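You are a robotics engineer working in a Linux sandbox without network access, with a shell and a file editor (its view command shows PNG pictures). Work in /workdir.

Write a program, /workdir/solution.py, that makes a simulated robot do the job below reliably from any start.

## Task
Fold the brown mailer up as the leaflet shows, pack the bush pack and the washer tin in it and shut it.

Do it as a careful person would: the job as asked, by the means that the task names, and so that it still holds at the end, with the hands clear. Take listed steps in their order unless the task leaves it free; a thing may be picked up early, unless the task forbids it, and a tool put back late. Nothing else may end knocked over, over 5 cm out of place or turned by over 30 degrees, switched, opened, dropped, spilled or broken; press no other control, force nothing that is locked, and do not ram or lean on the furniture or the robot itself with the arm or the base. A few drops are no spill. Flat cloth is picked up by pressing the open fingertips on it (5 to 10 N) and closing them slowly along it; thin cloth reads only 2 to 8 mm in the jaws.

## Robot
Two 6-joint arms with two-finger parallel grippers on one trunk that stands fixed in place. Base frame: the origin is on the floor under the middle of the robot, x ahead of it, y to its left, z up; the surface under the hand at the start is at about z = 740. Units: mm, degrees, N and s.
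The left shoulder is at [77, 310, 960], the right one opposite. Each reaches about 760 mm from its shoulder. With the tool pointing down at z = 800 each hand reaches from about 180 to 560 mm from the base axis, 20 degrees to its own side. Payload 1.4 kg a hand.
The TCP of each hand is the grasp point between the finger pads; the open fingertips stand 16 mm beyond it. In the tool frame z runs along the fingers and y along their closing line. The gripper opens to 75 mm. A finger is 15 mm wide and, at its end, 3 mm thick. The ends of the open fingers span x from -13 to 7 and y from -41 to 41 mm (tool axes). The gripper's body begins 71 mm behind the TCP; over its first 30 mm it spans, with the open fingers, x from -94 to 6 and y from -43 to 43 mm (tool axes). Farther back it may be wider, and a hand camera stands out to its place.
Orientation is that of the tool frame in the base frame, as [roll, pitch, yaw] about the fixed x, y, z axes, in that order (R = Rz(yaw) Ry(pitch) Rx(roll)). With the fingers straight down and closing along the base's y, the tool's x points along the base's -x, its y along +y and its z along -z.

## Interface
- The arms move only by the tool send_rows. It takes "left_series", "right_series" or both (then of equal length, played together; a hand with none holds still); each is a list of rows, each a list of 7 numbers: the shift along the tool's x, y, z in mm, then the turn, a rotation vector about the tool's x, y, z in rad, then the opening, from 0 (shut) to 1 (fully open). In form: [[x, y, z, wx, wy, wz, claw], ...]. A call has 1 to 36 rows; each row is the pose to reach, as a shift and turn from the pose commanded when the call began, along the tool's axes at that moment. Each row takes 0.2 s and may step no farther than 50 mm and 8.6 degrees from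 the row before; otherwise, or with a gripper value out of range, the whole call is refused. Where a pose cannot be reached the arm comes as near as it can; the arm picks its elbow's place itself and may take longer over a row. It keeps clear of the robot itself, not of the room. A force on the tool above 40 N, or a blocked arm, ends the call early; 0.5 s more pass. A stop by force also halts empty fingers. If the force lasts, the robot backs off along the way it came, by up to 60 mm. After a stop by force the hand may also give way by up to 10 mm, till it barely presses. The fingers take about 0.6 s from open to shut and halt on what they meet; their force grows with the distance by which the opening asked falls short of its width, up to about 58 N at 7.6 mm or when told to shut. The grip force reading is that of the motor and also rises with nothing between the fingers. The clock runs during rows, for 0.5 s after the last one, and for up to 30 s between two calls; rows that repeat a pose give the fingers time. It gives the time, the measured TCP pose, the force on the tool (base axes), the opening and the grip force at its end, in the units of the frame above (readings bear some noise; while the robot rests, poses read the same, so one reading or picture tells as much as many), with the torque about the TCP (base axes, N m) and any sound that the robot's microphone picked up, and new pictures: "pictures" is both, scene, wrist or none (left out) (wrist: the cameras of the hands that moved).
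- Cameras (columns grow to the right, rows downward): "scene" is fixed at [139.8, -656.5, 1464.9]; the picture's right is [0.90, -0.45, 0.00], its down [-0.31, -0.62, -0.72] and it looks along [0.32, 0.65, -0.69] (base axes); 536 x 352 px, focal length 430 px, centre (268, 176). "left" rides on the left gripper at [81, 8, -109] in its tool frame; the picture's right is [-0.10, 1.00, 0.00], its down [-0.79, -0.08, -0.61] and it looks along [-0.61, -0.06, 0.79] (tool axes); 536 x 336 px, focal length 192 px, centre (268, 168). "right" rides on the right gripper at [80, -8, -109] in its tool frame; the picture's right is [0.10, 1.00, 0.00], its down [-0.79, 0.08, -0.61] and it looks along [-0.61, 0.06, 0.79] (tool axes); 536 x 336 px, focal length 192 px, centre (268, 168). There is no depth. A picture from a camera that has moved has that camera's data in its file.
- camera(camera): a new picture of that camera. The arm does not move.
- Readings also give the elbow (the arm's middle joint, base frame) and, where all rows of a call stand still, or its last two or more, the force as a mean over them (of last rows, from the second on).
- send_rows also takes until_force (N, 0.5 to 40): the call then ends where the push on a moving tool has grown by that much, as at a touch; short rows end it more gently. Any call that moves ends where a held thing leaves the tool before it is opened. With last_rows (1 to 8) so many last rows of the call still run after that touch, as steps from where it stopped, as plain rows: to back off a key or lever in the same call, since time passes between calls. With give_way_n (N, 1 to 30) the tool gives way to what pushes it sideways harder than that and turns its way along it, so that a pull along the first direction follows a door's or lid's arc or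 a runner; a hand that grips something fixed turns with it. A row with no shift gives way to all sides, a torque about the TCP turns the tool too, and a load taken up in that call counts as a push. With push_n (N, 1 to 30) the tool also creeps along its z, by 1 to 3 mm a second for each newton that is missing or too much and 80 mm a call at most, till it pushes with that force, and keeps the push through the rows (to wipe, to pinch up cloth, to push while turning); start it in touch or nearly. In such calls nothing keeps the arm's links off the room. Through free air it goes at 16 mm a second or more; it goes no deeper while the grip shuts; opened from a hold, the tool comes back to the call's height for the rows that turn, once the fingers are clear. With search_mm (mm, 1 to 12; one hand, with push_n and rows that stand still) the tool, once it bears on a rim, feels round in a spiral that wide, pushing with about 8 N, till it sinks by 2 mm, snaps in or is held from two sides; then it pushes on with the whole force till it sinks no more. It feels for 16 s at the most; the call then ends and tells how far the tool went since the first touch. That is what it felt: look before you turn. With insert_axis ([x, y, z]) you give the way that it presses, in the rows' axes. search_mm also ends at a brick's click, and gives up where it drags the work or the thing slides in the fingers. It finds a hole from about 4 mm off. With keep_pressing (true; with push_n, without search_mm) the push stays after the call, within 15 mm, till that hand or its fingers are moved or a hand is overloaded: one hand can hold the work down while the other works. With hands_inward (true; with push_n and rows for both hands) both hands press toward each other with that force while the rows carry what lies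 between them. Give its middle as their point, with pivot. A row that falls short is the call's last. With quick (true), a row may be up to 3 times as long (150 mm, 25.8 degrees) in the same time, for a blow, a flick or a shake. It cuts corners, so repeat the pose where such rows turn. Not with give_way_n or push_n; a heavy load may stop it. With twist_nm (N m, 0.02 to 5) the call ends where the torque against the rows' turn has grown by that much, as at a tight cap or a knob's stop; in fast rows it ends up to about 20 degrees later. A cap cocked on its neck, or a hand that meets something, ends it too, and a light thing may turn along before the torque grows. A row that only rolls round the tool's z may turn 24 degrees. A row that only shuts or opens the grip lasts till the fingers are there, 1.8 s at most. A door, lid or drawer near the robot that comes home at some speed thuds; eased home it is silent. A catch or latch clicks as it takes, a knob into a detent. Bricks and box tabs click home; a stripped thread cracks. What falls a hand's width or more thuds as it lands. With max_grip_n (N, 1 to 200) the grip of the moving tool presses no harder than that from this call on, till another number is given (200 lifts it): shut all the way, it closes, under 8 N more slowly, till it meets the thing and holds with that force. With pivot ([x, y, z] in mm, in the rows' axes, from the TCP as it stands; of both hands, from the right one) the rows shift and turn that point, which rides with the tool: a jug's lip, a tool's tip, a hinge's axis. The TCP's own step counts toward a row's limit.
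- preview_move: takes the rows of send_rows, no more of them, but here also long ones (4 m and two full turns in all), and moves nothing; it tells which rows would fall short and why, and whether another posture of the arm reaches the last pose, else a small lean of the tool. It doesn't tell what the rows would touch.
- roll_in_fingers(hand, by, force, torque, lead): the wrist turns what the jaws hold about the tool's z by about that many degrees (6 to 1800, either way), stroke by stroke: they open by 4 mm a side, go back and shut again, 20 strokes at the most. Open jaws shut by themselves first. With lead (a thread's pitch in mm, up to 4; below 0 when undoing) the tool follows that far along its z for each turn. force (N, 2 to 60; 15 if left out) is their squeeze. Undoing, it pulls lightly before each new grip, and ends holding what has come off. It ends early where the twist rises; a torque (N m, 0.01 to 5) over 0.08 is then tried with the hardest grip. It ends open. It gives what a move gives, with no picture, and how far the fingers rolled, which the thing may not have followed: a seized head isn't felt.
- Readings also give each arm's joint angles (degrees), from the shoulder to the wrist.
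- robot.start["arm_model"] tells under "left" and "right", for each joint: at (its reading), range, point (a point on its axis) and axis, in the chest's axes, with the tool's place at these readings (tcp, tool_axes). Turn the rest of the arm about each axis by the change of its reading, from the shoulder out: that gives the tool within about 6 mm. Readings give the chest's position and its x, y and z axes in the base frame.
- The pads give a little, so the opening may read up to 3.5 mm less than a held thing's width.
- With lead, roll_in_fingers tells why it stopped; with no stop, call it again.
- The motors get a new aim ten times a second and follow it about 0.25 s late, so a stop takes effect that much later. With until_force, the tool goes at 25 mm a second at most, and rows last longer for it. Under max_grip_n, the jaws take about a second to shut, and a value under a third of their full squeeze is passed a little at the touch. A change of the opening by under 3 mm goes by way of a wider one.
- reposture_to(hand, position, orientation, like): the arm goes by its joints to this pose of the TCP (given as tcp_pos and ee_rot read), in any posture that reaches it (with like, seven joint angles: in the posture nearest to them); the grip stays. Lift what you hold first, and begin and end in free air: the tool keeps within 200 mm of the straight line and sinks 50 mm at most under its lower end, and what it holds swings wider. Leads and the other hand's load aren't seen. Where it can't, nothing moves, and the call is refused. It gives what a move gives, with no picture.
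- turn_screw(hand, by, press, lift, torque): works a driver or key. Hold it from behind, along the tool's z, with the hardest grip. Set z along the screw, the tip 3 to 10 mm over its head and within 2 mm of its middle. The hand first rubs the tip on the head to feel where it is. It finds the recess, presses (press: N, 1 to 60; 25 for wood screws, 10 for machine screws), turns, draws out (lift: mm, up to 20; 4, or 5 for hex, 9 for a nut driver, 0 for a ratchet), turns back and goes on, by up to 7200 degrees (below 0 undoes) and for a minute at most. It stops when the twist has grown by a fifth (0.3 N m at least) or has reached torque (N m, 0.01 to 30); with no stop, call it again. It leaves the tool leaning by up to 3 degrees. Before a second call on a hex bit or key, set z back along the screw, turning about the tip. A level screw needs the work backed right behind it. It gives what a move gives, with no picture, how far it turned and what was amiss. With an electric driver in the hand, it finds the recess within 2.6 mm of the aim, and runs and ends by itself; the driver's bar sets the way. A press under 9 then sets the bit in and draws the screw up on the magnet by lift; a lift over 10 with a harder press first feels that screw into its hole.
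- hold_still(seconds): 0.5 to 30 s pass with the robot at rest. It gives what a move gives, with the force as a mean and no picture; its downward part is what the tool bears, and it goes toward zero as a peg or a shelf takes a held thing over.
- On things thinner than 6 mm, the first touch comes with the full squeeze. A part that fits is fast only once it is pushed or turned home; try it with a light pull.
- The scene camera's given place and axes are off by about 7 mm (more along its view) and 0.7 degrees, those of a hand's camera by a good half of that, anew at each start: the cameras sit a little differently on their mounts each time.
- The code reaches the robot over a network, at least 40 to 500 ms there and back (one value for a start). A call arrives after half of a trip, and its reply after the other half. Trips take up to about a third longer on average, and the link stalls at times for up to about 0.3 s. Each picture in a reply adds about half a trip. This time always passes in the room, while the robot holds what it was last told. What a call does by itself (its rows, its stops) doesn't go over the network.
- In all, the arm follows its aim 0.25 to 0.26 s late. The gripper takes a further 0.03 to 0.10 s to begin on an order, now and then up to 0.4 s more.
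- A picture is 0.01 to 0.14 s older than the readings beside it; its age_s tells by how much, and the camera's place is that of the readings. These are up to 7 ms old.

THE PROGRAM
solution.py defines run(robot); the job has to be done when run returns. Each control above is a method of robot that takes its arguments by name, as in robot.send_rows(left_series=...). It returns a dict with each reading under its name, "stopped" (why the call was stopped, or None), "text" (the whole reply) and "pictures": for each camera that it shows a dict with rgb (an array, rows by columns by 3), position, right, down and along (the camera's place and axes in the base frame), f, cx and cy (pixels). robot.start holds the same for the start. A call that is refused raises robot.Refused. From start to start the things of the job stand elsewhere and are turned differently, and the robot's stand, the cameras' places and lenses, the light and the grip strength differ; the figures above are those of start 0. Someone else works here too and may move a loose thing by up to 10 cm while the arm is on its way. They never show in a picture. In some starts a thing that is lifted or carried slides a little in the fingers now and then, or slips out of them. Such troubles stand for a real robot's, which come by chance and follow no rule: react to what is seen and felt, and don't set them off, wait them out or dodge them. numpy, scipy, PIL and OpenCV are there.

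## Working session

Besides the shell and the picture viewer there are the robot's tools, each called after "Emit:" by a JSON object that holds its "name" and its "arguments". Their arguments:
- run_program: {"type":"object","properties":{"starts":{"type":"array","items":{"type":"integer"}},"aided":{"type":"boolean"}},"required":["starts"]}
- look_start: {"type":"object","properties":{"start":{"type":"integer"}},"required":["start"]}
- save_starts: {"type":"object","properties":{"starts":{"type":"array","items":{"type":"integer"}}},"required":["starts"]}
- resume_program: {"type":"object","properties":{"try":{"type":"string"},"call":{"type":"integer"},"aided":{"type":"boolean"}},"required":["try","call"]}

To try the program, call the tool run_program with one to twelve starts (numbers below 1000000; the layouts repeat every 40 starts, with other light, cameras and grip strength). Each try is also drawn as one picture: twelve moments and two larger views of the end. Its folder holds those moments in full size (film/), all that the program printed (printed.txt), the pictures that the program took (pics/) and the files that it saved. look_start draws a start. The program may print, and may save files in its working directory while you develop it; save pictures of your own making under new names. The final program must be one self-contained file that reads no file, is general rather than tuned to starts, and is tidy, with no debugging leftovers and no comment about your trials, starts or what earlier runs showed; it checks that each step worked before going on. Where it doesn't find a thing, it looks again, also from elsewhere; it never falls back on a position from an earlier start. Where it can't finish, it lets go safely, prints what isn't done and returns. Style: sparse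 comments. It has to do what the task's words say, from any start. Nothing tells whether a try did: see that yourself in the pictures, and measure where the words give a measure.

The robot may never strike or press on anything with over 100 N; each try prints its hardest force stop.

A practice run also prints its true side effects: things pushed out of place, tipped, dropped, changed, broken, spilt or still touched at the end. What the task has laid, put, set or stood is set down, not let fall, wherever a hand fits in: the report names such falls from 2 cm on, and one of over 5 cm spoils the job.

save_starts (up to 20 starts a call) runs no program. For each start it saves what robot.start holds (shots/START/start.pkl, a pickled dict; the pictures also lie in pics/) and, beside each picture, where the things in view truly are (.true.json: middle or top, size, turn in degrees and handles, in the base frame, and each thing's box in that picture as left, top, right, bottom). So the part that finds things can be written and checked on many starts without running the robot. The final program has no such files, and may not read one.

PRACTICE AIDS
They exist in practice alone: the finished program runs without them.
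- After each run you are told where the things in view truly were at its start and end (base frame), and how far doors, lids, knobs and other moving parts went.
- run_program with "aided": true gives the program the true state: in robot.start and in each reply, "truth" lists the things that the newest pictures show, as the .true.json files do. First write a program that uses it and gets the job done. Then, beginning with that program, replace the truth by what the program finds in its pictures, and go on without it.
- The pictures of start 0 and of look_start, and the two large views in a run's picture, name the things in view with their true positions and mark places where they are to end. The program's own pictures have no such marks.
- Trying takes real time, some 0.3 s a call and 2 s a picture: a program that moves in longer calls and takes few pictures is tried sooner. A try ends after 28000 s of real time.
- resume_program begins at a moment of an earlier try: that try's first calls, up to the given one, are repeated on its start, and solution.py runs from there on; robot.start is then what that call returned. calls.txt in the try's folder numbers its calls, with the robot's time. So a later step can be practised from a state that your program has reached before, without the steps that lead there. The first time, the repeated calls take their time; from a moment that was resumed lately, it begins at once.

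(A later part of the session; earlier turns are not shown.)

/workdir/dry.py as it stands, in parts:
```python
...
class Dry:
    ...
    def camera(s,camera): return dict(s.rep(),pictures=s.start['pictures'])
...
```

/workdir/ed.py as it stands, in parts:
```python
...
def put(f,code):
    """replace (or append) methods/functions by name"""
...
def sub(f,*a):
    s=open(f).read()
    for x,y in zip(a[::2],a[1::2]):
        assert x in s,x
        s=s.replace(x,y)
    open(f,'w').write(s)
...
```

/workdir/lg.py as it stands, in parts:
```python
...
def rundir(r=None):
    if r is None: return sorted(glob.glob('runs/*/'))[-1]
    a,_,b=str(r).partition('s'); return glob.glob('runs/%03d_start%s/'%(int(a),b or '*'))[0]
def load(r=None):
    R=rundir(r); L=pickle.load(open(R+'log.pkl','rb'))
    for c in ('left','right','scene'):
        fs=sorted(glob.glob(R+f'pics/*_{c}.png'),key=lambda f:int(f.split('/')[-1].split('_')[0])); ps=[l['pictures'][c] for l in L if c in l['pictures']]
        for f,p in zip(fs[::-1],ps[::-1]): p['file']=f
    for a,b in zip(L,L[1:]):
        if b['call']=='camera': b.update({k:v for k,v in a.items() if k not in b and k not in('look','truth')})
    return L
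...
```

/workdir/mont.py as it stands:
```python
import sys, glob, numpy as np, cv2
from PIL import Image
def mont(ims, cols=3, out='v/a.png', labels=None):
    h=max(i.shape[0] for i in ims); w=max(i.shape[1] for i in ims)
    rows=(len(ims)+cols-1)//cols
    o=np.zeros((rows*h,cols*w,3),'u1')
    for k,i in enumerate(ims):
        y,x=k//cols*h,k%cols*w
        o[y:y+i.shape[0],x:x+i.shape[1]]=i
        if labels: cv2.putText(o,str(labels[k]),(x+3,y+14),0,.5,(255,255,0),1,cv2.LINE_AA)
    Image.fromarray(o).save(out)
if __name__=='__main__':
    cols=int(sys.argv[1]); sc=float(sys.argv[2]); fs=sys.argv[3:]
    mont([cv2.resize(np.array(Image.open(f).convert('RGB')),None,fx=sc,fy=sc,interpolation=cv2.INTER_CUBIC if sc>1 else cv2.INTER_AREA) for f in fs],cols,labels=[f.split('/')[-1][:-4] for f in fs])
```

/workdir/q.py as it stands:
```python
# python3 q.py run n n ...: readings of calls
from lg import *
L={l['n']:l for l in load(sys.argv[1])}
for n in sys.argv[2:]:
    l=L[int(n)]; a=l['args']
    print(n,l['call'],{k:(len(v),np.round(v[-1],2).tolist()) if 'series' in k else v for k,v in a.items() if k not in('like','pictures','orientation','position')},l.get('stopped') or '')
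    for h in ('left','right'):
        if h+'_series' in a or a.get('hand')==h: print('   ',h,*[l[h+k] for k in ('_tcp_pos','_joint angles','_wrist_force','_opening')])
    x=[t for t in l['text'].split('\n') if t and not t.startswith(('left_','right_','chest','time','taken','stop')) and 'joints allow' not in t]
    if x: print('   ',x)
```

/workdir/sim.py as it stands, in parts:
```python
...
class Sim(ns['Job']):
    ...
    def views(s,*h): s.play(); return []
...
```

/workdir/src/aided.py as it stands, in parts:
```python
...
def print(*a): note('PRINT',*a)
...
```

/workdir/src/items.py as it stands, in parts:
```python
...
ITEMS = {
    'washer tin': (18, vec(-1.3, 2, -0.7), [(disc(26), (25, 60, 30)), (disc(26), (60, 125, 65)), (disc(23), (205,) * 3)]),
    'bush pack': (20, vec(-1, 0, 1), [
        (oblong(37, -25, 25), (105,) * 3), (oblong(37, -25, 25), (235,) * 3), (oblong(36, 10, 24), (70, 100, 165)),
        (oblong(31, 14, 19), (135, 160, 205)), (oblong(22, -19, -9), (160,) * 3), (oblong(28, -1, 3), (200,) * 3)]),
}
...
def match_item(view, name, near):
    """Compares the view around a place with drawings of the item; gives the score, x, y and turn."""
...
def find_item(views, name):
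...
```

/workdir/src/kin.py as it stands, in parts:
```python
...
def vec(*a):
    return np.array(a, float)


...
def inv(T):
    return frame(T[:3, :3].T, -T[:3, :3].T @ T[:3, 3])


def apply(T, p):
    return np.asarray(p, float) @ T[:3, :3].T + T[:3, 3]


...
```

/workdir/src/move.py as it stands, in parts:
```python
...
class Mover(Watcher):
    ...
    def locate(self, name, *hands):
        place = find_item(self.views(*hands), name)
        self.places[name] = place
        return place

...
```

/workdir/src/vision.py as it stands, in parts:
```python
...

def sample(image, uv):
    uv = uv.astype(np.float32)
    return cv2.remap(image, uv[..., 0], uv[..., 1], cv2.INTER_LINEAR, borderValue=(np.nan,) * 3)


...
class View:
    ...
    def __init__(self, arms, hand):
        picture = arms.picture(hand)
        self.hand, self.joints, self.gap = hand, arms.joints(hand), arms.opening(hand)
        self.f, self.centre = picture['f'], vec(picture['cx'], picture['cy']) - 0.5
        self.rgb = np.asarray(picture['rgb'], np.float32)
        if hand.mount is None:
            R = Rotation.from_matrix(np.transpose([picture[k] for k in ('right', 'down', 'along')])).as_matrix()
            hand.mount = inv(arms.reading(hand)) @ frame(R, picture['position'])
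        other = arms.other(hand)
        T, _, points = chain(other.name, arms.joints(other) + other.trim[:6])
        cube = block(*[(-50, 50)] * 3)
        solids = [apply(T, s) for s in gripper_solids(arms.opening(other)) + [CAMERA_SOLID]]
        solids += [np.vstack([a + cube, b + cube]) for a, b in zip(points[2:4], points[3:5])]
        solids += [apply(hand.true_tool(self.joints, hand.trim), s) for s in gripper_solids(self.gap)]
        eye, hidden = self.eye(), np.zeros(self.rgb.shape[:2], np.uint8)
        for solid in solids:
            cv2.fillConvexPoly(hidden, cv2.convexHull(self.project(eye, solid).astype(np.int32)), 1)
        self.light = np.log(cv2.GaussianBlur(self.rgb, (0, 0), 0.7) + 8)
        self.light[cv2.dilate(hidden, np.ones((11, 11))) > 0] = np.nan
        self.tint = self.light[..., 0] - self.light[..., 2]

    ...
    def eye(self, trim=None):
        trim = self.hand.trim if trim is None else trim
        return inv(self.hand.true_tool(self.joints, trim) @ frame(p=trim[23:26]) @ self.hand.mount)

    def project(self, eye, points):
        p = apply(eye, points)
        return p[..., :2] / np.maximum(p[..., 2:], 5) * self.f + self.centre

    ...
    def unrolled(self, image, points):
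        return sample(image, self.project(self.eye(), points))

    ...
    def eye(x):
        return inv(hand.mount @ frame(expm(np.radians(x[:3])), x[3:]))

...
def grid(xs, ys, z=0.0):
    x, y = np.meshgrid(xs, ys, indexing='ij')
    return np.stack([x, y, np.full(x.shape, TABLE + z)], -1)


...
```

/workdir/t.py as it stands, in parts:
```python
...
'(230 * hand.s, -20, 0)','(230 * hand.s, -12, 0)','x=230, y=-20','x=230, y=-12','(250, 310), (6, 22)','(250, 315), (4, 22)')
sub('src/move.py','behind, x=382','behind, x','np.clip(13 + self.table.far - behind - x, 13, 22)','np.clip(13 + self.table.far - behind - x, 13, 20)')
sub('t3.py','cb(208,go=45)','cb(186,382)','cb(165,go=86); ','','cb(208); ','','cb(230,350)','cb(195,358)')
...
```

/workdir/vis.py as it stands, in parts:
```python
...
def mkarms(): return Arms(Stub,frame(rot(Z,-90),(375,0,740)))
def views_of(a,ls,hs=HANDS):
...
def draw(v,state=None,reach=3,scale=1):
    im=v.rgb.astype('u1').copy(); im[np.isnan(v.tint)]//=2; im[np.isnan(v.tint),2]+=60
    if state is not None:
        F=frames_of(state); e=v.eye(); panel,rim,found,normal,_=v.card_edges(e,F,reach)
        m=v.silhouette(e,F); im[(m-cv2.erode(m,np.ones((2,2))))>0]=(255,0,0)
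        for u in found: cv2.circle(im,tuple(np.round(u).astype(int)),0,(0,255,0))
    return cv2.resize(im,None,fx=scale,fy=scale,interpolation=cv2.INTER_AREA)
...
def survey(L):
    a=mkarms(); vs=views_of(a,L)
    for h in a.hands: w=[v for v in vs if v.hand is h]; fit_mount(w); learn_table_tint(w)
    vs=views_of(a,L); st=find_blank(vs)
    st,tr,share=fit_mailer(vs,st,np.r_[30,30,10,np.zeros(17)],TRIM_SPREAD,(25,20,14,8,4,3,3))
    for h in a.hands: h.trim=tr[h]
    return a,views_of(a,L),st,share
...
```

Emit:
{"name": "run_program", "arguments": {"starts": [81,104,46,87,42,66], "aided": true}}

```text
start 81: the program ran to its end; ended at 290 s after 232 calls; force stops 0; side effects: none; picture: runs/062_start81/film.png
truly, at the start (base frame, mm): brown mailer middle [284.0, -111.0, 741.0], turned -134.0 degrees; bush pack middle [222.0, 126.0, 750.0], turned -102.0 degrees; brown mailer inside top [287.0, -114.0, 743.0], turned -134.0 degrees; washer tin middle [271.0, -398.0, 749.0], turned -153.0 degrees; brown mailer left front ear middle [299.0, 27.0, 741.0], turned to -0.0 degrees (shut 90.0, open 0.0); brown mailer right lid wing middle [337.0, -303.0, 741.0], turned to 0.0 degrees (shut 90.0, open 0.0); brown mailer front wall middle [222.0, -51.0, 741.0], turned to 0.0 degrees (shut 90.0, open 0.0); brown mailer right back ear middle [270.0, -248.0, 741.0], turned to 0.0 degrees (shut 90.0, open 0.0); brown mailer left outer wall middle [368.0, -24.0, 741.0], turned to -0.0 degrees (shut 90.0, open 0.0); brown mailer left wall top middle [393.0, 2.0, 741.0], turned to 0.0 degrees (shut 90.0, open 0.0); brown mailer lid middle [407.0, -230.0, 741.0], turned to -0.0 degrees (shut 90.0, open 0.0); brown mailer back wall middle [346.0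, -171.0, 741.0], turned to -0.0 degrees (shut 90.0, open 0.0); brown mailer right outer wall middle [200.0, -198.0, 741.0], turned to -0.0 degrees (shut 90.0, open 0.0); brown mailer left inner wall middle [418.0, 27.0, 741.0], turned to 0.0 degrees (shut 90.0, open 0.0); brown mailer right wall top middle [175.0, -223.0, 741.0], turned to 0.0 degrees (shut 90.0, open 0.0); brown mailer right inner wall middle [151.0, -249.0, 741.0], turned to 0.0 degrees (shut 90.0, open 0.0)
truly, at the end (base frame, mm): brown mailer middle [264.0, 7.0, 742.0], turned -91.0 degrees; bush pack middle [503.0, 283.0, 750.0], turned 0.0 degrees; brown mailer inside top [268.0, 7.0, 743.0], turned -91.0 degrees; washer tin middle [271.0, -398.0, 749.0], turned -153.0 degrees; test nipple middle [342.0, 380.0, 766.0], turned -90.0 degrees; test nipple middle [390.0, 380.0, 766.0], turned -90.0 degrees; blanking slide middle [341.0, 465.0, 799.0], turned -90.0 degrees; sealing sleeve middle [273.0, 360.0, 749.0], turned -90.0 degrees; nipple holder middle [390.0, 380.0, 750.0], turned -90.0 degrees; test nipple middle [438.0, 380.0, 766.0], turned -90.0 degrees; blanking slide middle [389.0, 465.0, 799.0], turned -90.0 degrees; blanking slide middle [437.0, 465.0, 799.0], turned -90.0 degrees; sealing sleeve middle [269.0, 420.0, 749.0], turned -90.0 degrees; brown mailer left inner wall middle [268.0, 199.0, 742.0], turned to -0.0 degrees (shut 90.0, open 0.0); brown mailer right inner wall middle [261.0, -185.0, 742.0], turned to 0.0 degrees (shut 90.0, open 0.0); slide holder middle [390.0, 465.0, 755.0], turned -90.0 degrees
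truly, parts that move: brown mailer left front ear turns from 90 (shut) to 0 (open) degrees: -0 at the start, -0 to -0 on the way, 0 at the end; brown mailer right lid wing turns from 90 (shut) to 0 (open) degrees: 0 at the start, 0 to 0.2 on the way, 0.2 at the end; brown mailer front wall turns from 90 (shut) to 0 (open) degrees: 0 at the start, 0 to 0 on the way, 0 at the end; brown mailer right back ear turns from 90 (shut) to 0 (open) degrees: 0 at the start, 0 to 1.3 on the way, 1.2 at the end; brown mailer left outer wall turns from 90 (shut) to 0 (open) degrees: -0 at the start, -0 to -0 on the way, -0 at the end; brown mailer left wall top turns from 90 (shut) to 0 (open) degrees: 0 at the start, 0 to 0 on the way, 0 at the end; brown mailer lid turns from 90 (shut) to 0 (open) degrees: -0 at the start, -1.6 to -0 on the way, -1.1 at the end; brown mailer back wall turns from 90 (shut) to 0 (open) degrees: -0 at the start, -0 to 11.5 on the way, 11.5 at the end

start 104: the program ran to its end; ended at 1073 s after 545 calls; force stops 0; side effects: none; picture: runs/062_start104/film.png
truly, at the start (base frame, mm): brown mailer middle [522.0, 10.0, 741.0], turned 129.0 degrees; bush pack middle [535.0, 319.0, 750.0], turned 118.0 degrees; brown mailer inside top [519.0, 7.0, 743.0], turned 129.0 degrees; washer tin middle [624.0, -246.0, 749.0], turned 139.0 degrees; brown mailer right inner wall middle [402.0, 160.0, 741.0], turned to 0.0 degrees (shut 90.0, open 0.0); brown mailer right back ear middle [387.0, 41.0, 741.0], turned to 0.0 degrees (shut 90.0, open 0.0); brown mailer right wall top middle [424.0, 132.0, 741.0], turned to 0.0 degrees (shut 90.0, open 0.0); brown mailer right outer wall middle [446.0, 104.0, 741.0], turned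 to -0.0 degrees (shut 90.0, open 0.0); brown mailer right lid wing middle [325.0, -19.0, 741.0], turned to 0.0 degrees (shut 90.0, open 0.0); brown mailer right front ear middle [520.0, 148.0, 741.0], turned to -0.0 degrees (shut 90.0, open 0.0); brown mailer back wall middle [454.0, -45.0, 741.0], turned to -0.0 degrees (shut 90.0, open 0.0); brown mailer lid middle [388.0, -97.0, 741.0], turned to -0.0 degrees (shut 90.0, open 0.0); brown mailer tuck flap middle [324.0, -148.0, 741.0], turned to -0.0 degrees (shut 90.0, open 0.0); brown mailer front wall middle [589.0, 63.0, 741.0], turned to 0.0 degrees (shut 90.0, open 0.0); brown mailer left back ear middle [523.0, -129.0, 741.0], turned to 0.0 degrees (shut 90.0, open 0.0); brown mailer left lid wing middle [451.0, -176.0, 741.0], turned to 0.0 degrees (shut 90.0, open 0.0)
truly, at the end (base frame, mm): brown mailer middle [372.0, -7.0, 741.0], turned -86.0 degrees; bush pack middle [532.0, 317.0, 750.0], turned 119.0 degrees; brown mailer inside top [376.0, -7.0, 743.0], turned -86.0 degrees; washer tin middle [373.0, -35.0, 752.0], turned 144.0 degrees; brown mailer right lid wing middle [440.0, -104.0, 859.0], turned to 0.2 degrees (shut 90.0, open 0.0); brown mailer left lid wing middle [427.0, 98.0, 859.0], turned to 0.0 degrees (shut 90.0, open 0.0); brown mailer right wall top middle [377.0, -92.0, 807.0], turned to 79.9 degrees (shut 90.0, open 0.0); brown mailer left wall top middle [366.0, 78.0, 807.0], turned to 79.8 degrees (shut 90.0, open 0.0); brown mailer right front ear middle [347.0, -94.0, 773.0], turned to 89.5 degrees (shut 90.0, open 0.0); brown mailer right outer wall middle [377.0, -95.0, 774.0], turned to 89.6 degrees (shut 90.0, open 0.0); brown mailer right inner wall middle [377.0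, -88.0, 776.0], turned to 99.3 degrees (shut 90.0, open 0.0); brown mailer right back ear middle [409.0, -90.0, 774.0], turned to 89.5 degrees (shut 90.0, open 0.0); brown mailer left outer wall middle [366.0, 81.0, 774.0], turned to 89.7 degrees (shut 90.0, open 0.0); brown mailer left inner wall middle [366.0, 74.0, 776.0], turned to 99.4 degrees (shut 90.0, open 0.0); brown mailer left back ear middle [398.0, 80.0, 774.0], turned to 89.7 degrees (shut 90.0, open 0.0); brown mailer tuck flap middle [437.0, -3.0, 940.0], turned to 0.6 degrees (shut 90.0, open 0.0)
truly, parts that move: brown mailer right inner wall turns from 90 (shut) to 0 (open) degrees: 0 at the start, 0 to 111.2 on the way, 99.3 at the end; brown mailer right back ear turns from 90 (shut) to 0 (open) degrees: 0 at the start, -26.7 to 151.4 on the way, 89.5 at the end; brown mailer right wall top turns from 90 (shut) to 0 (open) degrees: 0 at the start, 0 to 98.7 on the way, 79.9 at the end; brown mailer right outer wall turns from 90 (shut) to 0 (open) degrees: -0 at the start, -0.5 to 90.4 on the way, 89.6 at the end; brown mailer right lid wing turns from 90 (shut) to 0 (open) degrees: 0 at the start, 0 to 0.3 on the way, 0.2 at the end; brown mailer right front ear turns from 90 (shut) to 0 (open) degrees: -0 at the start, -21.5 to 161.1 on the way, 89.5 at the end; brown mailer back wall turns from 90 (shut) to 0 (open) degrees: -0 at the start, -0 to 147.4 on the way, 85.9 at the end; brown mailer lid turns from 90 (shut) to 0 (open) degrees: -0 at the start, -1.4 to 8.9 on the way, 0.8 at the end

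start 46: the program ran to its end; ended at 81 s after 75 calls; force stops 0; side effects: none; picture: runs/062_start46/film.png
truly, at the start (base frame, mm): brown mailer middle [345.0, -165.0, 741.0], turned -9.0 degrees; bush pack middle [417.0, 262.0, 750.0], turned -114.0 degrees; brown mailer inside top [345.0, -161.0, 743.0], turned -9.0 degrees; washer tin middle [368.0, -505.0, 749.0], turned 47.0 degrees; blanking slide middle [341.0, 465.0, 799.0], turned -90.0 degrees; test nipple middle [342.0, 380.0, 766.0], turned -90.0 degrees; blanking slide middle [389.0, 465.0, 799.0], turned -90.0 degrees; test nipple middle [390.0, 380.0, 766.0], turned -90.0 degrees; sealing sleeve middle [273.0, 360.0, 749.0], turned -90.0 degrees; sealing sleeve middle [269.0, 420.0, 749.0], turned -90.0 degrees; nipple holder middle [390.0, 380.0, 750.0], turned -90.0 degrees; blanking slide middle [437.0, 465.0, 799.0], turned -90.0 degrees; test nipple middle [438.0, 380.0, 766.0], turned -90.0 degrees; sealing sleeve middle [273.0, 480.0, 749.0], turned -90.0 degrees; slide holder middle [390.0, 465.0, 755.0], turned -90.0 degrees; brown mailer front wall middle [331.0, -250.0, 741.0], turned to 0.0 degrees (shut 90.0, open 0.0)
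truly, at the end (base frame, mm): brown mailer middle [345.0, -165.0, 741.0], turned -9.0 degrees; bush pack middle [417.0, 262.0, 750.0], turned -114.0 degrees; brown mailer inside top [345.0, -161.0, 743.0], turned -9.0 degrees; washer tin middle [368.0, -505.0, 749.0], turned 47.0 degrees; test nipple middle [342.0, 380.0, 766.0], turned -90.0 degrees; test nipple middle [390.0, 380.0, 766.0], turned -90.0 degrees; blanking slide middle [341.0, 465.0, 799.0], turned -90.0 degrees; sealing sleeve middle [273.0, 360.0, 749.0], turned -90.0 degrees; brown mailer front wall middle [331.0, -250.0, 741.0], turned to 0.0 degrees (shut 90.0, open 0.0); nipple holder middle [390.0, 380.0, 750.0], turned -90.0 degrees; blanking slide middle [389.0, 465.0, 799.0], turned -90.0 degrees; test nipple middle [438.0, 380.0, 766.0], turned -90.0 degrees; sealing sleeve middle [269.0, 420.0, 749.0], turned -90.0 degrees; brown mailer right front ear middle [439.0, -266.0, 741.0], turned to -0.0 degrees (shut 90.0, open 0.0); blanking slide middle [437.0, 465.0, 799.0], turned -90.0 degrees; brown mailer left front ear middle [224.0, -231.0, 741.0], turned to -0.0 degrees (shut 90.0, open 0.0)
truly, parts that move: brown mailer front wall turns from 90 (shut) to 0 (open) degrees: 0 at the start, 0 to 0 on the way, 0 at the end; brown mailer right front ear turns from 90 (shut) to 0 (open) degrees: -0 at the start, -0 to -0 on the way, -0 at the end; brown mailer left front ear turns from 90 (shut) to 0 (open) degrees: -0 at the start, -0 to -0 on the way, -0 at the end; brown mailer left outer wall turns from 90 (shut) to 0 (open) degrees: -0 at the start, -0 to -0 on the way, -0 at the end; brown mailer right outer wall turns from 90 (shut) to 0 (open) degrees: -0 at the start, -0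 to -0 on the way, -0 at the end; brown mailer right wall top turns from 90 (shut) to 0 (open) degrees: 0 at the start, 0 to 0 on the way, 0 at the end; brown mailer tuck flap turns from 90 (shut) to 0 (open) degrees: -0 at the start, -0 to -0 on the way, -0 at the end; brown mailer back wall turns from 90 (shut) to 0 (open) degrees: -0 at the start, -0 to -0 on the way, -0 at the end

start 87: the program ran to its end; ended at 1035 s after 520 calls; force stops 0; side effects: none; picture: runs/062_start87/film.png
truly, at the start (base frame, mm): brown mailer middle [438.0, -77.0, 741.0], turned -79.0 degrees; bush pack middle [518.0, 252.0, 750.0], turned -142.0 degrees; brown mailer inside top [442.0, -76.0, 743.0], turned -79.0 degrees; washer tin middle [665.0, -247.0, 749.0], turned -48.0 degrees; brown mailer right front ear middle [376.0, -200.0, 741.0], turned to -0.0 degrees (shut 90.0, open 0.0); brown mailer left inner wall middle [401.0, 112.0, 741.0], turned to 0.0 degrees (shut 90.0, open 0.0); brown mailer front wall middle [354.0, -94.0, 741.0], turned to 0.0 degrees (shut 90.0, open 0.0); brown mailer left front ear middle [334.0, 13.0, 741.0], turned to -0.0 degrees (shut 90.0, open 0.0); brown mailer left wall top middle [408.0, 77.0, 741.0], turned to 0.0 degrees (shut 90.0, open 0.0); brown mailer left outer wall middle [415.0, 42.0, 741.0], turned to -0.0 degrees (shut 90.0, open 0.0); brown mailer right outer wall middle [462.0, -196.0, 741.0], turned to -0.0 degrees (shut 90.0, open 0.0); brown mailer right wall top middle [469.0, -231.0, 741.0], turned to 0.0 degrees (shut 90.0, open 0.0); brown mailer right inner wall middle [475.0, -265.0, 741.0], turned to 0.0 degrees (shut 90.0, open 0.0); brown mailer left back ear middle [501.0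, 46.0, 741.0], turned to 0.0 degrees (shut 90.0, open 0.0); brown mailer right back ear middle [543.0, -167.0, 741.0], turned to 0.0 degrees (shut 90.0, open 0.0); brown mailer back wall middle [523.0, -60.0, 741.0], turned to -0.0 degrees (shut 90.0, open 0.0)
truly, at the end (base frame, mm): brown mailer right wall top middle [358.0, -87.0, 807.0], turned to 74.5 degrees (shut 90.0, open 0.0); brown mailer left wall top middle [354.0, 83.0, 807.0], turned to 79.7 degrees (shut 90.0, open 0.0); sealing sleeve middle [423.0, 460.0, 749.0], turned -90.0 degrees; brown mailer right outer wall middle [358.0, -91.0, 774.0], turned to 89.7 degrees (shut 90.0, open 0.0); brown mailer right front ear middle [327.0, -88.0, 774.0], turned to 89.5 degrees (shut 90.0, open 0.0); brown mailer left outer wall middle [354.0, 86.0, 774.0], turned to 89.6 degrees (shut 90.0, open 0.0); brown mailer left front ear middle [323.0, 82.0, 774.0], turned to 89.5 degrees (shut 90.0, open 0.0); brown mailer right inner wall middle [358.0, -84.0, 776.0], turned to 104.7 degrees (shut 90.0, open 0.0); brown mailer left inner wall middle [354.0, 79.0, 776.0], turned to 99.6 degrees (shut 90.0, open 0.0); test nipple middle [492.0, 480.0, 766.0], turned -90.0 degrees; sealing sleeve middle [419.0, 520.0, 749.0], turned -90.0 degrees; test nipple middle [540.0, 480.0, 766.0], turned -90.0 degrees; brown mailer lid middle [365.0, -2.0, 804.0], turned to 98.9 degrees (shut 90.0, open 0.0); blanking slide middle [491.0, 565.0, 799.0], turned -90.0 degrees; nipple holder middle [540.0, 480.0, 750.0], turned -90.0 degrees; brown mailer tuck flap middle [309.0, -3.0, 773.0], turned to 79.8 degrees (shut 90.0, open 0.0)
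truly, parts that move: brown mailer right front ear turns from 90 (shut) to 0 (open) degrees: -0 at the start, -24.6 to 161.8 on the way, 89.5 at the end; brown mailer left inner wall turns from 90 (shut) to 0 (open) degrees: 0 at the start, 0 to 115.4 on the way, 99.6 at the end; brown mailer front wall turns from 90 (shut) to 0 (open) degrees: 0 at the start, 0 to 147 on the way, 86.9 at the end; brown mailer left front ear turns from 90 (shut) to 0 (open) degrees: -0 at the start, -24.6 to 161.5 on the way, 89.5 at the end; brown mailer left wall top turns from 90 (shut) to 0 (open) degrees: 0 at the start, -0.6 to 98.2 on the way, 79.7 at the end; brown mailer left outer wall turns from 90 (shut) to 0 (open) degrees: -0 at the start, -0.4 to 90.4 on the way, 89.6 at the end; brown mailer right outer wall turns from 90 (shut) to 0 (open) degrees: -0 at the start, -0 to 90.4 on the way, 89.7 at the end; brown mailer right wall top turns from 90 (shut) to 0 (open) degrees: 0 at the start, 0 to 98.7 on the way, 74.5 at the end

start 42: the program ran to its end; ended at 980 s after 530 calls; force stops 1, the hardest at 40 N; side effects: none; picture: runs/062_start42/film.png
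truly, at the start (base frame, mm): brown mailer middle [366.0, 70.0, 741.0], turned -85.0 degrees; bush pack middle [457.0, 306.0, 750.0], turned 161.0 degrees; brown mailer inside top [370.0, 70.0, 743.0], turned -85.0 degrees; washer tin middle [386.0, -215.0, 749.0], turned -164.0 degrees; brown mailer right front ear middle [291.0, -46.0, 741.0], turned to -0.0 degrees (shut 90.0, open 0.0); brown mailer right wall top middle [380.0, -86.0, 741.0], turned to 0.0 degrees (shut 90.0, open 0.0); brown mailer right inner wall middle [383.0, -121.0, 741.0], turned to 0.0 degrees (shut 90.0, open 0.0); brown mailer right outer wall middle [377.0, -51.0, 741.0], turned to -0.0 degrees (shut 90.0, open 0.0); brown mailer left wall top middle [352.0, 226.0, 741.0], turned to 0.0 degrees (shut 90.0, open 0.0); brown mailer left inner wall middle [349.0, 261.0, 741.0], turned to 0.0 degrees (shut 90.0, open 0.0); brown mailer left outer wall middle [356.0, 191.0, 741.0], turned to -0.0 degrees (shut 90.0, open 0.0); brown mailer left front ear middle [272.0, 171.0, 741.0], turned to -0.0 degrees (shut 90.0, open 0.0); brown mailer right back ear middle [460.0, -31.0, 741.0], turned to 0.0 degrees (shut 90.0, open 0.0); brown mailer left back ear middle [441.0, 186.0, 741.0], turned to 0.0 degrees (shut 90.0, open 0.0); brown mailer front wall middle [280.0, 62.0, 741.0], turned to 0.0 degrees (shut 90.0, open 0.0); brown mailer back wall middle [452.0, 77.0, 741.0], turned to -0.0 degrees (shut 90.0, open 0.0)
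truly, at the end (base frame, mm): brown mailer right wall top middle [345.0, -97.0, 807.0], turned to 79.8 degrees (shut 90.0, open 0.0); brown mailer left wall top middle [359.0, 72.0, 807.0], turned to 79.7 degrees (shut 90.0, open 0.0); brown mailer right outer wall middle [345.0, -101.0, 774.0], turned to 89.7 degrees (shut 90.0, open 0.0); brown mailer right inner wall middle [346.0, -94.0, 776.0], turned to 99.4 degrees (shut 90.0, open 0.0); brown mailer left outer wall middle [359.0, 76.0, 774.0], turned to 89.7 degrees (shut 90.0, open 0.0); brown mailer left inner wall middle [359.0, 69.0, 776.0], turned to 99.5 degrees (shut 90.0, open 0.0); brown mailer lid middle [354.0, -13.0, 804.0], turned to 92.3 degrees (shut 90.0, open 0.0); brown mailer tuck flap middle [301.0, -8.0, 773.0], turned to 87.2 degrees (shut 90.0, open 0.0); brown mailer front wall middle [298.0, -8.0, 774.0], turned to 89.1 degrees (shut 90.0, open 0.0); test nipple middle [440.0, 580.0, 766.0], turned -90.0 degrees; nipple holder middle [440.0, 580.0, 750.0], turned -90.0 degrees; test nipple middle [488.0, 580.0, 766.0], turned -90.0 degrees; blanking slide middle [487.0, 665.0, 799.0], turned -90.0 degrees; slide holder middle [440.0, 665.0, 755.0], turned -90.0 degrees
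truly, parts that move: brown mailer right front ear turns from 90 (shut) to 0 (open) degrees: -0 at the start, -19.5 to 161.6 on the way, 89.5 at the end; brown mailer right wall top turns from 90 (shut) to 0 (open) degrees: 0 at the start, 0 to 99.2 on the way, 79.8 at the end; brown mailer right inner wall turns from 90 (shut) to 0 (open) degrees: 0 at the start, -0.1 to 110.2 on the way, 99.4 at the end; brown mailer right outer wall turns from 90 (shut) to 0 (open) degrees: -0 at the start, -0 to 90.4 on the way, 89.7 at the end; brown mailer left wall top turns from 90 (shut) to 0 (open) degrees: 0 at the start, -0.7 to 98.9 on the way, 79.7 at the end; brown mailer left inner wall turns from 90 (shut) to 0 (open) degrees: 0 at the start, 0 to 112.5 on the way, 99.5 at the end; brown mailer left outer wall turns from 90 (shut) to 0 (open) degrees: -0 at the start, -0.4 to 90.4 on the way, 89.7 at the end; brown mailer left front ear turns from 90 (shut) to 0 (open) degrees: -0 at the start, -19.5 to 161.4 on the way, 89.5 at the end

start 66: the program ran to its end; ended at 476 s after 275 calls; force stops 0; side effects: none; picture: runs/062_start66/film.png
truly, at the start (base frame, mm): brown mailer middle [451.0, 27.0, 741.0], turned -126.0 degrees; bush pack middle [636.0, 383.0, 750.0], turned -70.0 degrees; brown mailer inside top [454.0, 25.0, 743.0], turned -126.0 degrees; washer tin middle [502.0, -244.0, 749.0], turned 80.0 degrees; brown mailer right wall top middle [360.0, -101.0, 741.0], turned to 0.0 degrees (shut 90.0, open 0.0); brown mailer right inner wall middle [339.0, -129.0, 741.0], turned to 0.0 degrees (shut 90.0, open 0.0); brown mailer right outer wall middle [381.0, -71.0, 741.0], turned to -0.0 degrees (shut 90.0, open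 0.0); brown mailer right front ear middle [318.0, -12.0, 741.0], turned to -0.0 degrees (shut 90.0, open 0.0); sealing sleeve middle [423.0, 560.0, 749.0], turned -90.0 degrees; sealing sleeve middle [419.0, 620.0, 749.0], turned -90.0 degrees; brown mailer right back ear middle [457.0, -111.0, 741.0], turned to 0.0 degrees (shut 90.0, open 0.0); sealing sleeve middle [423.0, 680.0, 749.0], turned -90.0 degrees; blanking slide middle [491.0, 665.0, 799.0], turned -90.0 degrees; test nipple middle [492.0, 580.0, 766.0], turned -90.0 degrees; brown mailer front wall middle [381.0, 77.0, 741.0], turned to 0.0 degrees (shut 90.0, open 0.0); brown mailer back wall middle [521.0, -23.0, 741.0], turned to -0.0 degrees (shut 90.0, open 0.0)
truly, at the end (base frame, mm): brown mailer middle [366.0, 13.0, 742.0], turned -85.0 degrees; bush pack middle [636.0, 383.0, 750.0], turned -70.0 degrees; brown mailer inside top [370.0, 13.0, 743.0], turned -85.0 degrees; washer tin middle [502.0, -244.0, 749.0], turned 80.0 degrees; brown mailer left lid wing middle [416.0, 118.0, 859.0], turned to 0.0 degrees (shut 90.0, open 0.0); brown mailer left inner wall middle [350.0, 204.0, 741.0], turned to 0.4 degrees (shut 90.0, open 0.0); brown mailer right lid wing middle [433.0, -83.0, 859.0], turned to 0.2 degrees (shut 90.0, open 0.0); brown mailer right inner wall middle [381.0, -179.0, 742.0], turned to 0.0 degrees (shut 90.0, open 0.0); brown mailer left wall top middle [353.0, 169.0, 742.0], turned to -0.4 degrees (shut 90.0, open 0.0); brown mailer right wall top middle [379.0, -144.0, 742.0], turned to 0.1 degrees (shut 90.0, open 0.0); brown mailer left back ear middle [417.0, 126.0, 772.0], turned to -11.5 degrees (shut 90.0, open 0.0); brown mailer left outer wall middle [356.0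, 133.0, 742.0], turned to -0.0 degrees (shut 90.0, open 0.0); brown mailer right front ear middle [292.0, -102.0, 753.0], turned to 0.9 degrees (shut 90.0, open 0.0); brown mailer left front ear middle [274.0, 114.0, 753.0], turned to 0.3 degrees (shut 90.0, open 0.0); brown mailer right outer wall middle [376.0, -108.0, 742.0], turned to 0.1 degrees (shut 90.0, open 0.0); brown mailer right back ear middle [435.0, -90.0, 772.0], turned to -11.5 degrees (shut 90.0, open 0.0)
truly, parts that move: brown mailer right wall top turns from 90 (shut) to 0 (open) degrees: 0 at the start, 0 to 0.1 on the way, 0.1 at the end; brown mailer right inner wall turns from 90 (shut) to 0 (open) degrees: 0 at the start, 0 to 0 on the way, 0 at the end; brown mailer right outer wall turns from 90 (shut) to 0 (open) degrees: -0 at the start, -0 to 0.5 on the way, 0.1 at the end; brown mailer right front ear turns from 90 (shut) to 0 (open) degrees: -0 at the start, -0 to 1.2 on the way, 0.9 at the end; brown mailer right back ear turns from 90 (shut) to 0 (open) degrees: 0 at the start, -25.5 to 1.4 on the way, -11.5 at the end; brown mailer front wall turns from 90 (shut) to 0 (open) degrees: 0 at the start, 0 to 44.2 on the way, 21.1 at the end; brown mailer back wall turns from 90 (shut) to 0 (open) degrees: -0 at the start, -0 to 147 on the way, 87.1 at the end; brown mailer left front ear turns from 90 (shut) to 0 (open) degrees: -0 at the start, -0 to 0.3 on the way, 0.3 at the end
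```

```bash
cd /workdir; cat > s.sh <<'E'
# sh s.sh [run]: short account of each start
n=${1:-$(ls runs | tail -1 | cut -d_ -f1)}
for d in runs/${n}*/; do echo "#### $d $(grep '^==' ${d}out.txt | sed -E 's/== ([a-z]+)[a-z_]*(\(\))? @ /\1@/; s/ t [0-9]+//' | tr '\n' ' ')"; grep -E 'PRINT|FAILED|Error|  ! ' ${d}out.txt | grep -v -E 'heard: (click[, ]*)+$|left the tool' | cut -c1-150 | awk '!s[$0]++' | head -${2:-7}; done
E
sh s.sh
```

```text
#### runs/062_start104/ get@0 raise@231 turn@311 lock@371 pack@411 
PRINT While trying to pack the bush pack: the bush pack is not where it was
FAILED Unfinished('could not pack the bush pack')
#### runs/062_start42/ get@0 raise@164 turn@257 lock@345 pack@385 prepare@440 shut@486 end@530 
  ! 204 stopped in row 1 (right hand): the force on the tool passed its limit at 40 N (the readings are from after the stop); the commande
PRINT While trying to lift the front wall: stopped in row 1 (right hand): the force on the tool passed its limit at 40 N (the readings are from after 
#### runs/062_start46/ get@0 
PRINT While trying to move the bush pack out of the way: the bush pack is not where it was
FAILED Unfinished('could not move the bush pack out of the way')
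#### runs/062_start66/ get@0 raise@164 
  ! 234 right hand out of reach, approached as far as the arm can: row 19 (row 19: the arm would meet the robot's body; short by 4.0 mm an
PRINT While trying to stand the front wall up: out of reach, approached as far as the arm can: row 19 (row 19: the arm would meet the robot's body; sh
  ! 250 right hand out of reach, approached as far as the arm can: row 19 (row 19: the arm would meet the robot's body; short by 4.0 mm an
  ! 266 right hand out of reach, approached as far as the arm can: row 19 (row 19: the arm would meet the robot's body; short by 3.0 mm an
FAILED Unfinished('could not stand the front wall up')
#### runs/062_start81/ get@0 raise@178 
  ! 202 left hand out of reach, approached as far as the arm can: row 2 (row 2: the arm would meet the robot's body; short by 21.0 mm and 
PRINT While trying to raise the back wall: out of reach, approached as far as the arm can: row 2 (row 2: the arm would meet the robot's body; short by
  ! 203 left hand out of reach, approached as far as the arm can: row 1 (row 1: the arm would meet the robot's body; short by 22.0 mm and 
  ! 214 left hand out of reach, approached as far as the arm can: row 1 (row 1: the arm would meet the robot's body; short by 4.0 mm and 1
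PRINT While trying to raise the back wall: out of reach, approached as far as the arm can: row 1 (row 1: the arm would meet the robot's body; short by
  ! 215 left hand out of reach, approached as far as the arm can: row 1 (row 1: the arm would meet the robot's body; short by 23.0 mm and 
  ! 226 left hand out of reach, approached as far as the arm can: row 1 (row 1: the arm would meet the robot's body; short by 6.0 mm and 1
#### runs/062_start87/ get@0 raise@151 turn@246 lock@306 pack@350 prepare@440 shut@486 end@520 
PRINT While trying to pack the washer tin: the washer tin is not in the jaws
```

```bash
cd /workdir; grep -n 'bush pack' runs/062_start104/out.txt | cut -c1-120 | head -8; head -8 runs/062_start46/out.txt | cut -c1-120; python3 q.py 62s46 34 35 | cut -c1-200; python3 - <<'E'
import pickle
for r in ('104',):
    S=pickle.load(open(f'runs/062_start{r}/snaps.pkl','rb'))
    for n in S: print(n,pickle.loads(S[n])['me']['places'])
E
python3 lg.py 2 1 62s46:37 44
```

```text
68:-- pack the bush pack
70:445 bush pack [538,312,117] [535,319,750,118,0]
71:448 bush pack False [535,319,750,118,0]
72:PRINT While trying to pack the bush pack: the bush pack is not where it was
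75:462 bush pack [538,310,122] [535,319,750,118,0]
76:466 bush pack [538,312,118] [535,319,750,118,0]
77:469 bush pack False [535,319,750,118,0]
78:PRINT While trying to pack the bush pack: the bush pack is not where it was
== get_ready() @ 0 t 0
-- find the blank
33 calib 0.97  | err [350,-162,-9]
37 bush pack False [417,262,750,-114,0]
PRINT While trying to move the bush pack out of the way: the bush pack is not where it was
42 bush pack [418,262,246] [417,262,750,-114,0]
46 bush pack False [417,262,750,-114,0]
PRINT While trying to move the bush pack out of the way: the bush pack is not where it was
34 reposture_to {'hand': 'left'} 
    left [412.4, 252.7, 863.5] [12.7, 20.3, 0.0, 107.2, 47.2, 115.0, 75.9] [1.9, -0.9, 1.3] 75.1
35 send_rows {'left_series': (1, [8.82, -0.16, 18.19, 0.0, -0.0, -0.0, 1.0])} 
    left [411.3, 252.7, 843.5] [12.8, 21.8, 0.0, 110.0, 42.7, 114.9, 75.9] [-0.6, 0.0, 1.5] 75.1
231 {'washer tin': array([ 620., -248.,    0.]), 'bush pack': array([536., 310., 117.])}
311 {'washer tin': array([ 620., -248.,    0.]), 'bush pack': array([536., 310., 117.])}
371 {'washer tin': array([ 620., -248.,    0.]), 'bush pack': array([536., 310., 117.])}
411 {'washer tin': array([ 620., -248.,    0.]), 'bush pack': array([536., 310., 117.])}
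```

View /workdir/v/a.png

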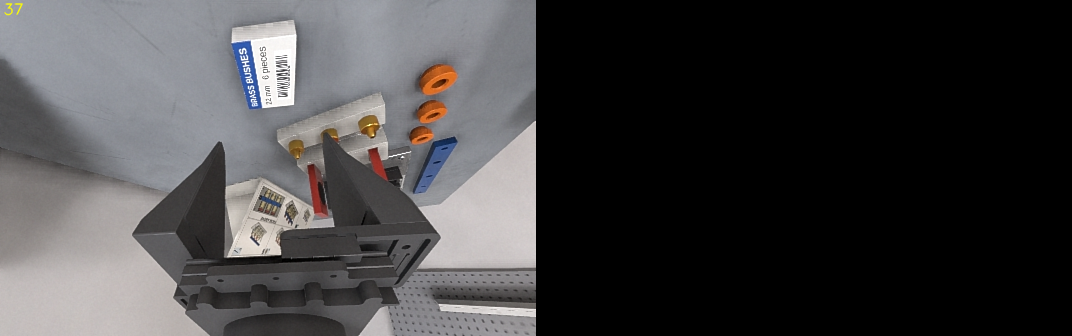

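```bash
cd /workdir; cat it.py | cut -c1-220; cat > it2.py <<'E'
# scores of the item finder on all single pictures of runs where the item is truly near
from vis import *
import sys,os
def collect(run):
    f=f'/tmp/iv_{run}.pkl'
    if os.path.exists(f): return pickle.load(open(f,'rb'))
    L=load(run); lks=[l for l in L if 'look' in l]
    if lks:
        a=mkarms()
        for h in a.hands: h.trim,h.mount,h.table_tint=lks[0]['look']['cal'][h.name]
    else: a=survey([l for l in L if 0<l['n']<=33])[0]
    ns=[int(x.split()[0]) for x in open(rundir(run)+'out.txt') if x[0].isdigit() and ('bush' in x or 'washer' in x)][:9]
    ls=[l for l in L if l['call']=='camera' and (l['n'] in ns or l['n']<33)]
    o=[(v,{t['name']:t for t in l['truth'] if t['name'] in ITEMS}) for v,l in zip(views_of(a,ls),ls)]
    pickle.dump(o,open(f,'wb')); return o
if __name__=='__main__':
  for run in sys.argv[1:]:
    for name in ITEMS:
        print(run,name[:4],*['%d:%.0f%s'%(v.n,100*match_item(v,name,T[name]['centre'][:2])[0],'' if find_item([v],name) is not None else '!') for v,T in collect(run) if name in T and v.n>33])
E
python3 it2.py 62s46 62s104 62s87 62s42 62s81
```

```text
from vis import *
import warnings; warnings.simplefilter('ignore')
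mi=match_item; M=[]
import vis
def mm(*a): r=mi(*a); M.append(r); return r
vis.match_item=mm
for s in (2,6,9,15,23,28,1,34):
    L=load(f'42s{s}'); a,vs,st,share=survey(L[3:]); print(s,end=' ')
    for name in ITEMS:
        t=[t for l in L for t in l.get('truth') or [] if t['name']==name][-1]; M.clear(); t0=time.time()
        r=find_item(vs,name); m=np.array(M); good=np.linalg.norm(m[:,1:3]-t['centre'][:2],axis=1)<70
        print('|',np.sort(m[good,0])[::-1][:3],m[~good][m[~good,0].argmax()][:3],end=' ')
    print()
62s46 wash 37:0! 42:88 46:0! 51:88 55:0! 60:87 64:0! 69:88 73:0!
62s46 bush 37:0! 42:78 46:0! 51:77 55:0! 60:78 64:0! 69:78 73:0!
62s104 wash 418:79 421:77 445:15! 448:0! 462:40! 466:30! 469:0! 483:41! 487:31!
62s104 bush 418:0! 421:0! 445:76 448:63! 462:16! 466:76 469:62! 483:16! 487:76
62s87 wash 357:83 360:80 375:87 379:85 382:84 387:87 392:83 395:85 419:0!
62s87 bush 357:0! 360:0! 375:0! 379:0! 382:0! 387:0! 392:0! 395:0! 419:83
62s42 wash 37:77 40:78 45:78 50:87! 53:55! 58:0! 392:78 395:79 419:0!
62s42 bush 37:20! 40:0! 45:0! 50:76 53:67 58:79 392:0! 395:0! 419:78
62s81 wash 37:8! 40:0! 45:0!
62s81 bush 37:74 40:72 45:81
numpy/lib/_nanfunctions_impl.py:1406: RuntimeWarning: All-NaN slice encountered
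  return _nanquantile_unchecked(
numpy/lib/_nanfunctions_impl.py:1216: RuntimeWarning: All-NaN slice encountered
  return fnb._ureduce(a, func=_nanmedian, keepdims=keepdims,
```

```bash
cd /workdir; python3 - <<'E' 2>/dev/null
from it2 import *
ims=[draw(v) for r,ns in (('62s46',(37,)),('62s104',(448,))) for v,T in collect(r) if v.n in ns]
mont(ims,2)
E
```

```text
(no output)
```

View /workdir/v/a.png

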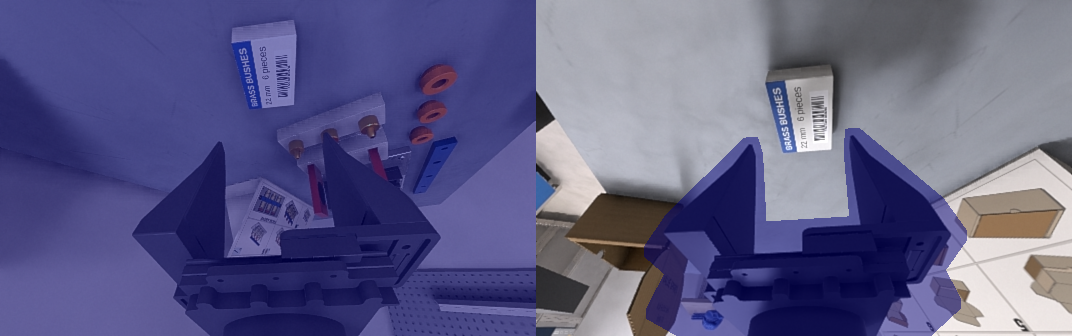

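```bash
cd /workdir; python3 - <<'E'
from ed import *
sub('src/vision.py',"""        for solid in solids:
            cv2.fillConvexPoly(hidden, cv2.convexHull(self.project(eye, solid).astype(np.int32)), 1)
""","""        for solid in filter(len, (part_ahead(eye, solid) for solid in solids)):
            cv2.fillConvexPoly(hidden, cv2.convexHull(self.project(eye, solid).astype(np.int32)), 1)
""","""def sample(image, uv):""",'''def part_ahead(eye, solid):
    """Corners of that part of a convex solid which lies before the camera."""
    depth = apply(eye, solid)[:, 2] - 5
    cuts = [a + (b - a) * p / (p - q) for (a, p), (b, q) in product(zip(solid, depth), repeat=2) if p > 0 >= q]
    return vec(*solid[depth > 0], *cuts)


def sample(image, uv):''')
put('src/items.py','''
def find_item(views, name, expected=None):
    points, matches = grid(np.arange(100, 820, 4), np.arange(-680, 680, 4), 15), [(0, 0, 0, 0)]
    for view in views:
        colour = view.unrolled(view.light, points) @ ITEMS[name][1]
        ray = inv(view.eye())[:3, 3] - points
        colour[ray[..., 2] < (ray ** 2).sum(2) / 1500] = np.nan
        if np.isnan(colour).all():
            continue
        colour = cv2.GaussianBlur(np.nan_to_num(colour - np.nanmedian(colour)), (0, 0), 3)
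        peaks = (colour == ndimage.maximum_filter(colour, 15)) & (colour > 0.04)
        matches += [match_item(view, name, near[:2]) for near in points[peaks][np.argsort(-colour[peaks])[:6]]]
    scores, places = np.hsplit(vec(*matches), [1])
    if expected is not None:
        scores[np.linalg.norm((places - expected)[:, :2], axis=1) < 20] += 0.17
    return places[scores.argmax()] if scores.max() > 0.67 else None
''')
sub('src/move.py',"find_item(self.views(*hands), name)","find_item(self.views(*hands), name, self.places[name])")
E
rm /tmp/iv_*; python3 it2.py 62s46 2>/dev/null | grep bush
python3 q.py 62s66 234 250 | cut -c1-260;  python3 q.py 62s81 201 202 203 214| cut -c1-260; sed -n 13,23p geo.py | cut -c1-400; grep -n -A12 'lift the front' runs/062_start66/out.txt | cut -c1-150 | head -14
```

```text
62s46 bush 37:88 42:78 46:87 51:77 55:88 60:78 64:88 69:78 73:88
234 send_rows {'right_series': (36, [-3.69, 299.06, 236.23, 0.05, -0.45, -1.54, 0.0])} 
    right [222.4, 37.7, 774.0] [67.5, 24.9, 0.0, 130.6, -6.0, 91.4, -22.0] [0.0, -0.5, 1.9] 0.0
    ["right hand out of reach, approached as far as the arm can: row 19 (row 19: the arm would meet the robot's body; short by 4.0 mm and 0.0 degrees)"]
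250 send_rows {'right_series': (36, [-4.0, 298.61, 236.14, 0.05, -0.45, -1.54, 0.0])} 
    right [221.4, 34.9, 775.2] [67.4, 24.3, 0.0, 131.2, -5.9, 91.4, -22.0] [0.9, 0.9, 0.3] 0.0
    ["right hand out of reach, approached as far as the arm can: row 19 (row 19: the arm would meet the robot's body; short by 4.0 mm and 0.0 degrees)"]
201 send_rows {'left_series': (8, [99.08, -44.37, 65.62, 0.05, 0.09, -0.05, 0.2])} 
    left [247.2, 69.2, 766.3] [42.0, 19.9, 0.0, 163.8, -47.3, 63.9, -43.0] [-0.3, -1.0, 13.9] 14.4
202 send_rows {'left_series': (2, [28.42, -24.37, -10.87, 0.07, 0.13, -0.07, 0.2])} 
    left [241.9, 74.0, 764.5] [42.0, 19.0, 0.0, 164.3, -45.4, 63.9, -42.9] [-0.2, -1.4, 12.4] 14.4
    ["left hand out of reach, approached as far as the arm can: row 2 (row 2: the arm would meet the robot's body; short by 21.0 mm and 5.0 degrees)"]
203 send_rows {'left_series': (9, [-37.09, 15.99, -78.0, -0.01, 0.0, 0.01, 0.35]), 'max_grip_n': 200} 
    left [242.6, 73.5, 765.1] [41.8, 19.1, 0.0, 164.3, -45.8, 63.6, -42.9] [-0.3, -1.0, 16.3] 20.1
    ["left hand out of reach, approached as far as the arm can: row 1 (row 1: the arm would meet the robot's body; short by 22.0 mm and 5.0 degrees)"]
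214 send_rows {'left_series': (2, [27.81, -24.32, -10.85, 0.07, 0.13, -0.07, 0.2])} 
    left [241.9, 74.8, 764.6] [41.5, 19.0, 0.0, 164.4, -45.5, 63.1, -43.8] [0.2, 0.6, 14.7] 14.7
    ["left hand out of reach, approached as far as the arm can: row 1 (row 1: the arm would meet the robot's body; short by 4.0 mm and 1.0 degrees)"]
FINGER=[vec((-6,0,16),(6.5,0,16),(-6,2.6,16),(6.5,2.6,16),(7.4,0,-14),(7.4,6.5,-14),(-31,0,-14),(-31,6.5,-14)),
        vec((7.4,0,-14),(7.4,6.5,-14),(-31,0,-14),(-31,6.5,-14),(7.4,2,-62),(7.4,24,-54),(7.4,24,-62),(-62,2,-48),(-62,20,-48),(-88,2,-62),(-88,24,-62)),
        box((-88,7),(-32,25),(-71,-62))]
HAND=[box((-94,6),(-45,45),(-93,-71)),cyl((-44,0,-93),(-44,0,-197),30),cyl((-20,0,-135),(75,0,-118),7,6),cyl((78,0,-106),(92,0,-125),18,6)]
ARM=[(1,cyl((80,0,960),(80,0,1224),34)),(2,cyl((80,-45,1224),(80,45,1224),40)),(2,cyl((110,0,1284),(325,0,1284),30)),(2,cyl((325,-35,1284),(325,35,1284),33)),
     (3,cyl((365,0,1210),(425,0,1210),33)),(3,np.vstack([box((330,365),(-35,35),(1270,1300)),box((365,395),(-33,33),(1215,1245))])),(4,cyl((345,0,1210),(365,0,1210),26))]
def hulls(h,q,op):
    L=links(h,q); T=L[5]@frame(DOWN,TCP_AT)
    o=[apply(T,(f+[0,op/2,0])*[1,s,1]) for s in (1,-1) for f in FINGER]+[apply(T,p) for p in HAND]
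    return o+[apply(L[k],p) for k,p in ARM]
PLATE=box((-60,150),(-430,430),(845,893))
21:-- lift the front wall
22-201 look 0.95 (365.0 11.9 0.1 y-87.2 t0) B52 | err [9,4,-2]
23-212 look 0.97 (365.7 13.3 0.1 y-85.4 t0)  | err [10,5,-2] F=19
24--- stand the back wall up
25-216 look 0.96 (365.7 13.4 -0.0 y-85.3 t0) F21 | err [11,4,-2]
26-227 look 0.95 (365.2 13.1 0.3 y-85.5 t0) rbe-12 lbe-12 | err [11,5,-2] B=88
27--- stand the front wall up
28-231 look 0.93 (365.4 13.1 0.2 y-85.4 t0) B87 | err [11,4,-2]
29-  ! 234 right hand out of reach, approached as far as the arm can: row 19 (row 19: the arm would meet the robot's body; short by 4.0 mm an
30-PRINT While trying to stand the front wall up: out of reach, approached as far as the arm can: row 19 (row 19: the arm would meet the robot's body;
31-243 look 0.95 (365.6 12.7 0.2 y-85.4 t0)  | err [11,4,-2]
32-247 look 0.94 (365.5 12.9 0.1 y-85.4 t0)  | err [11,5,-2]
33-  ! 250 right hand out of reach, approached as far as the arm can: row 19 (row 19: the arm would meet the robot's body; short by 4.0 mm an
```

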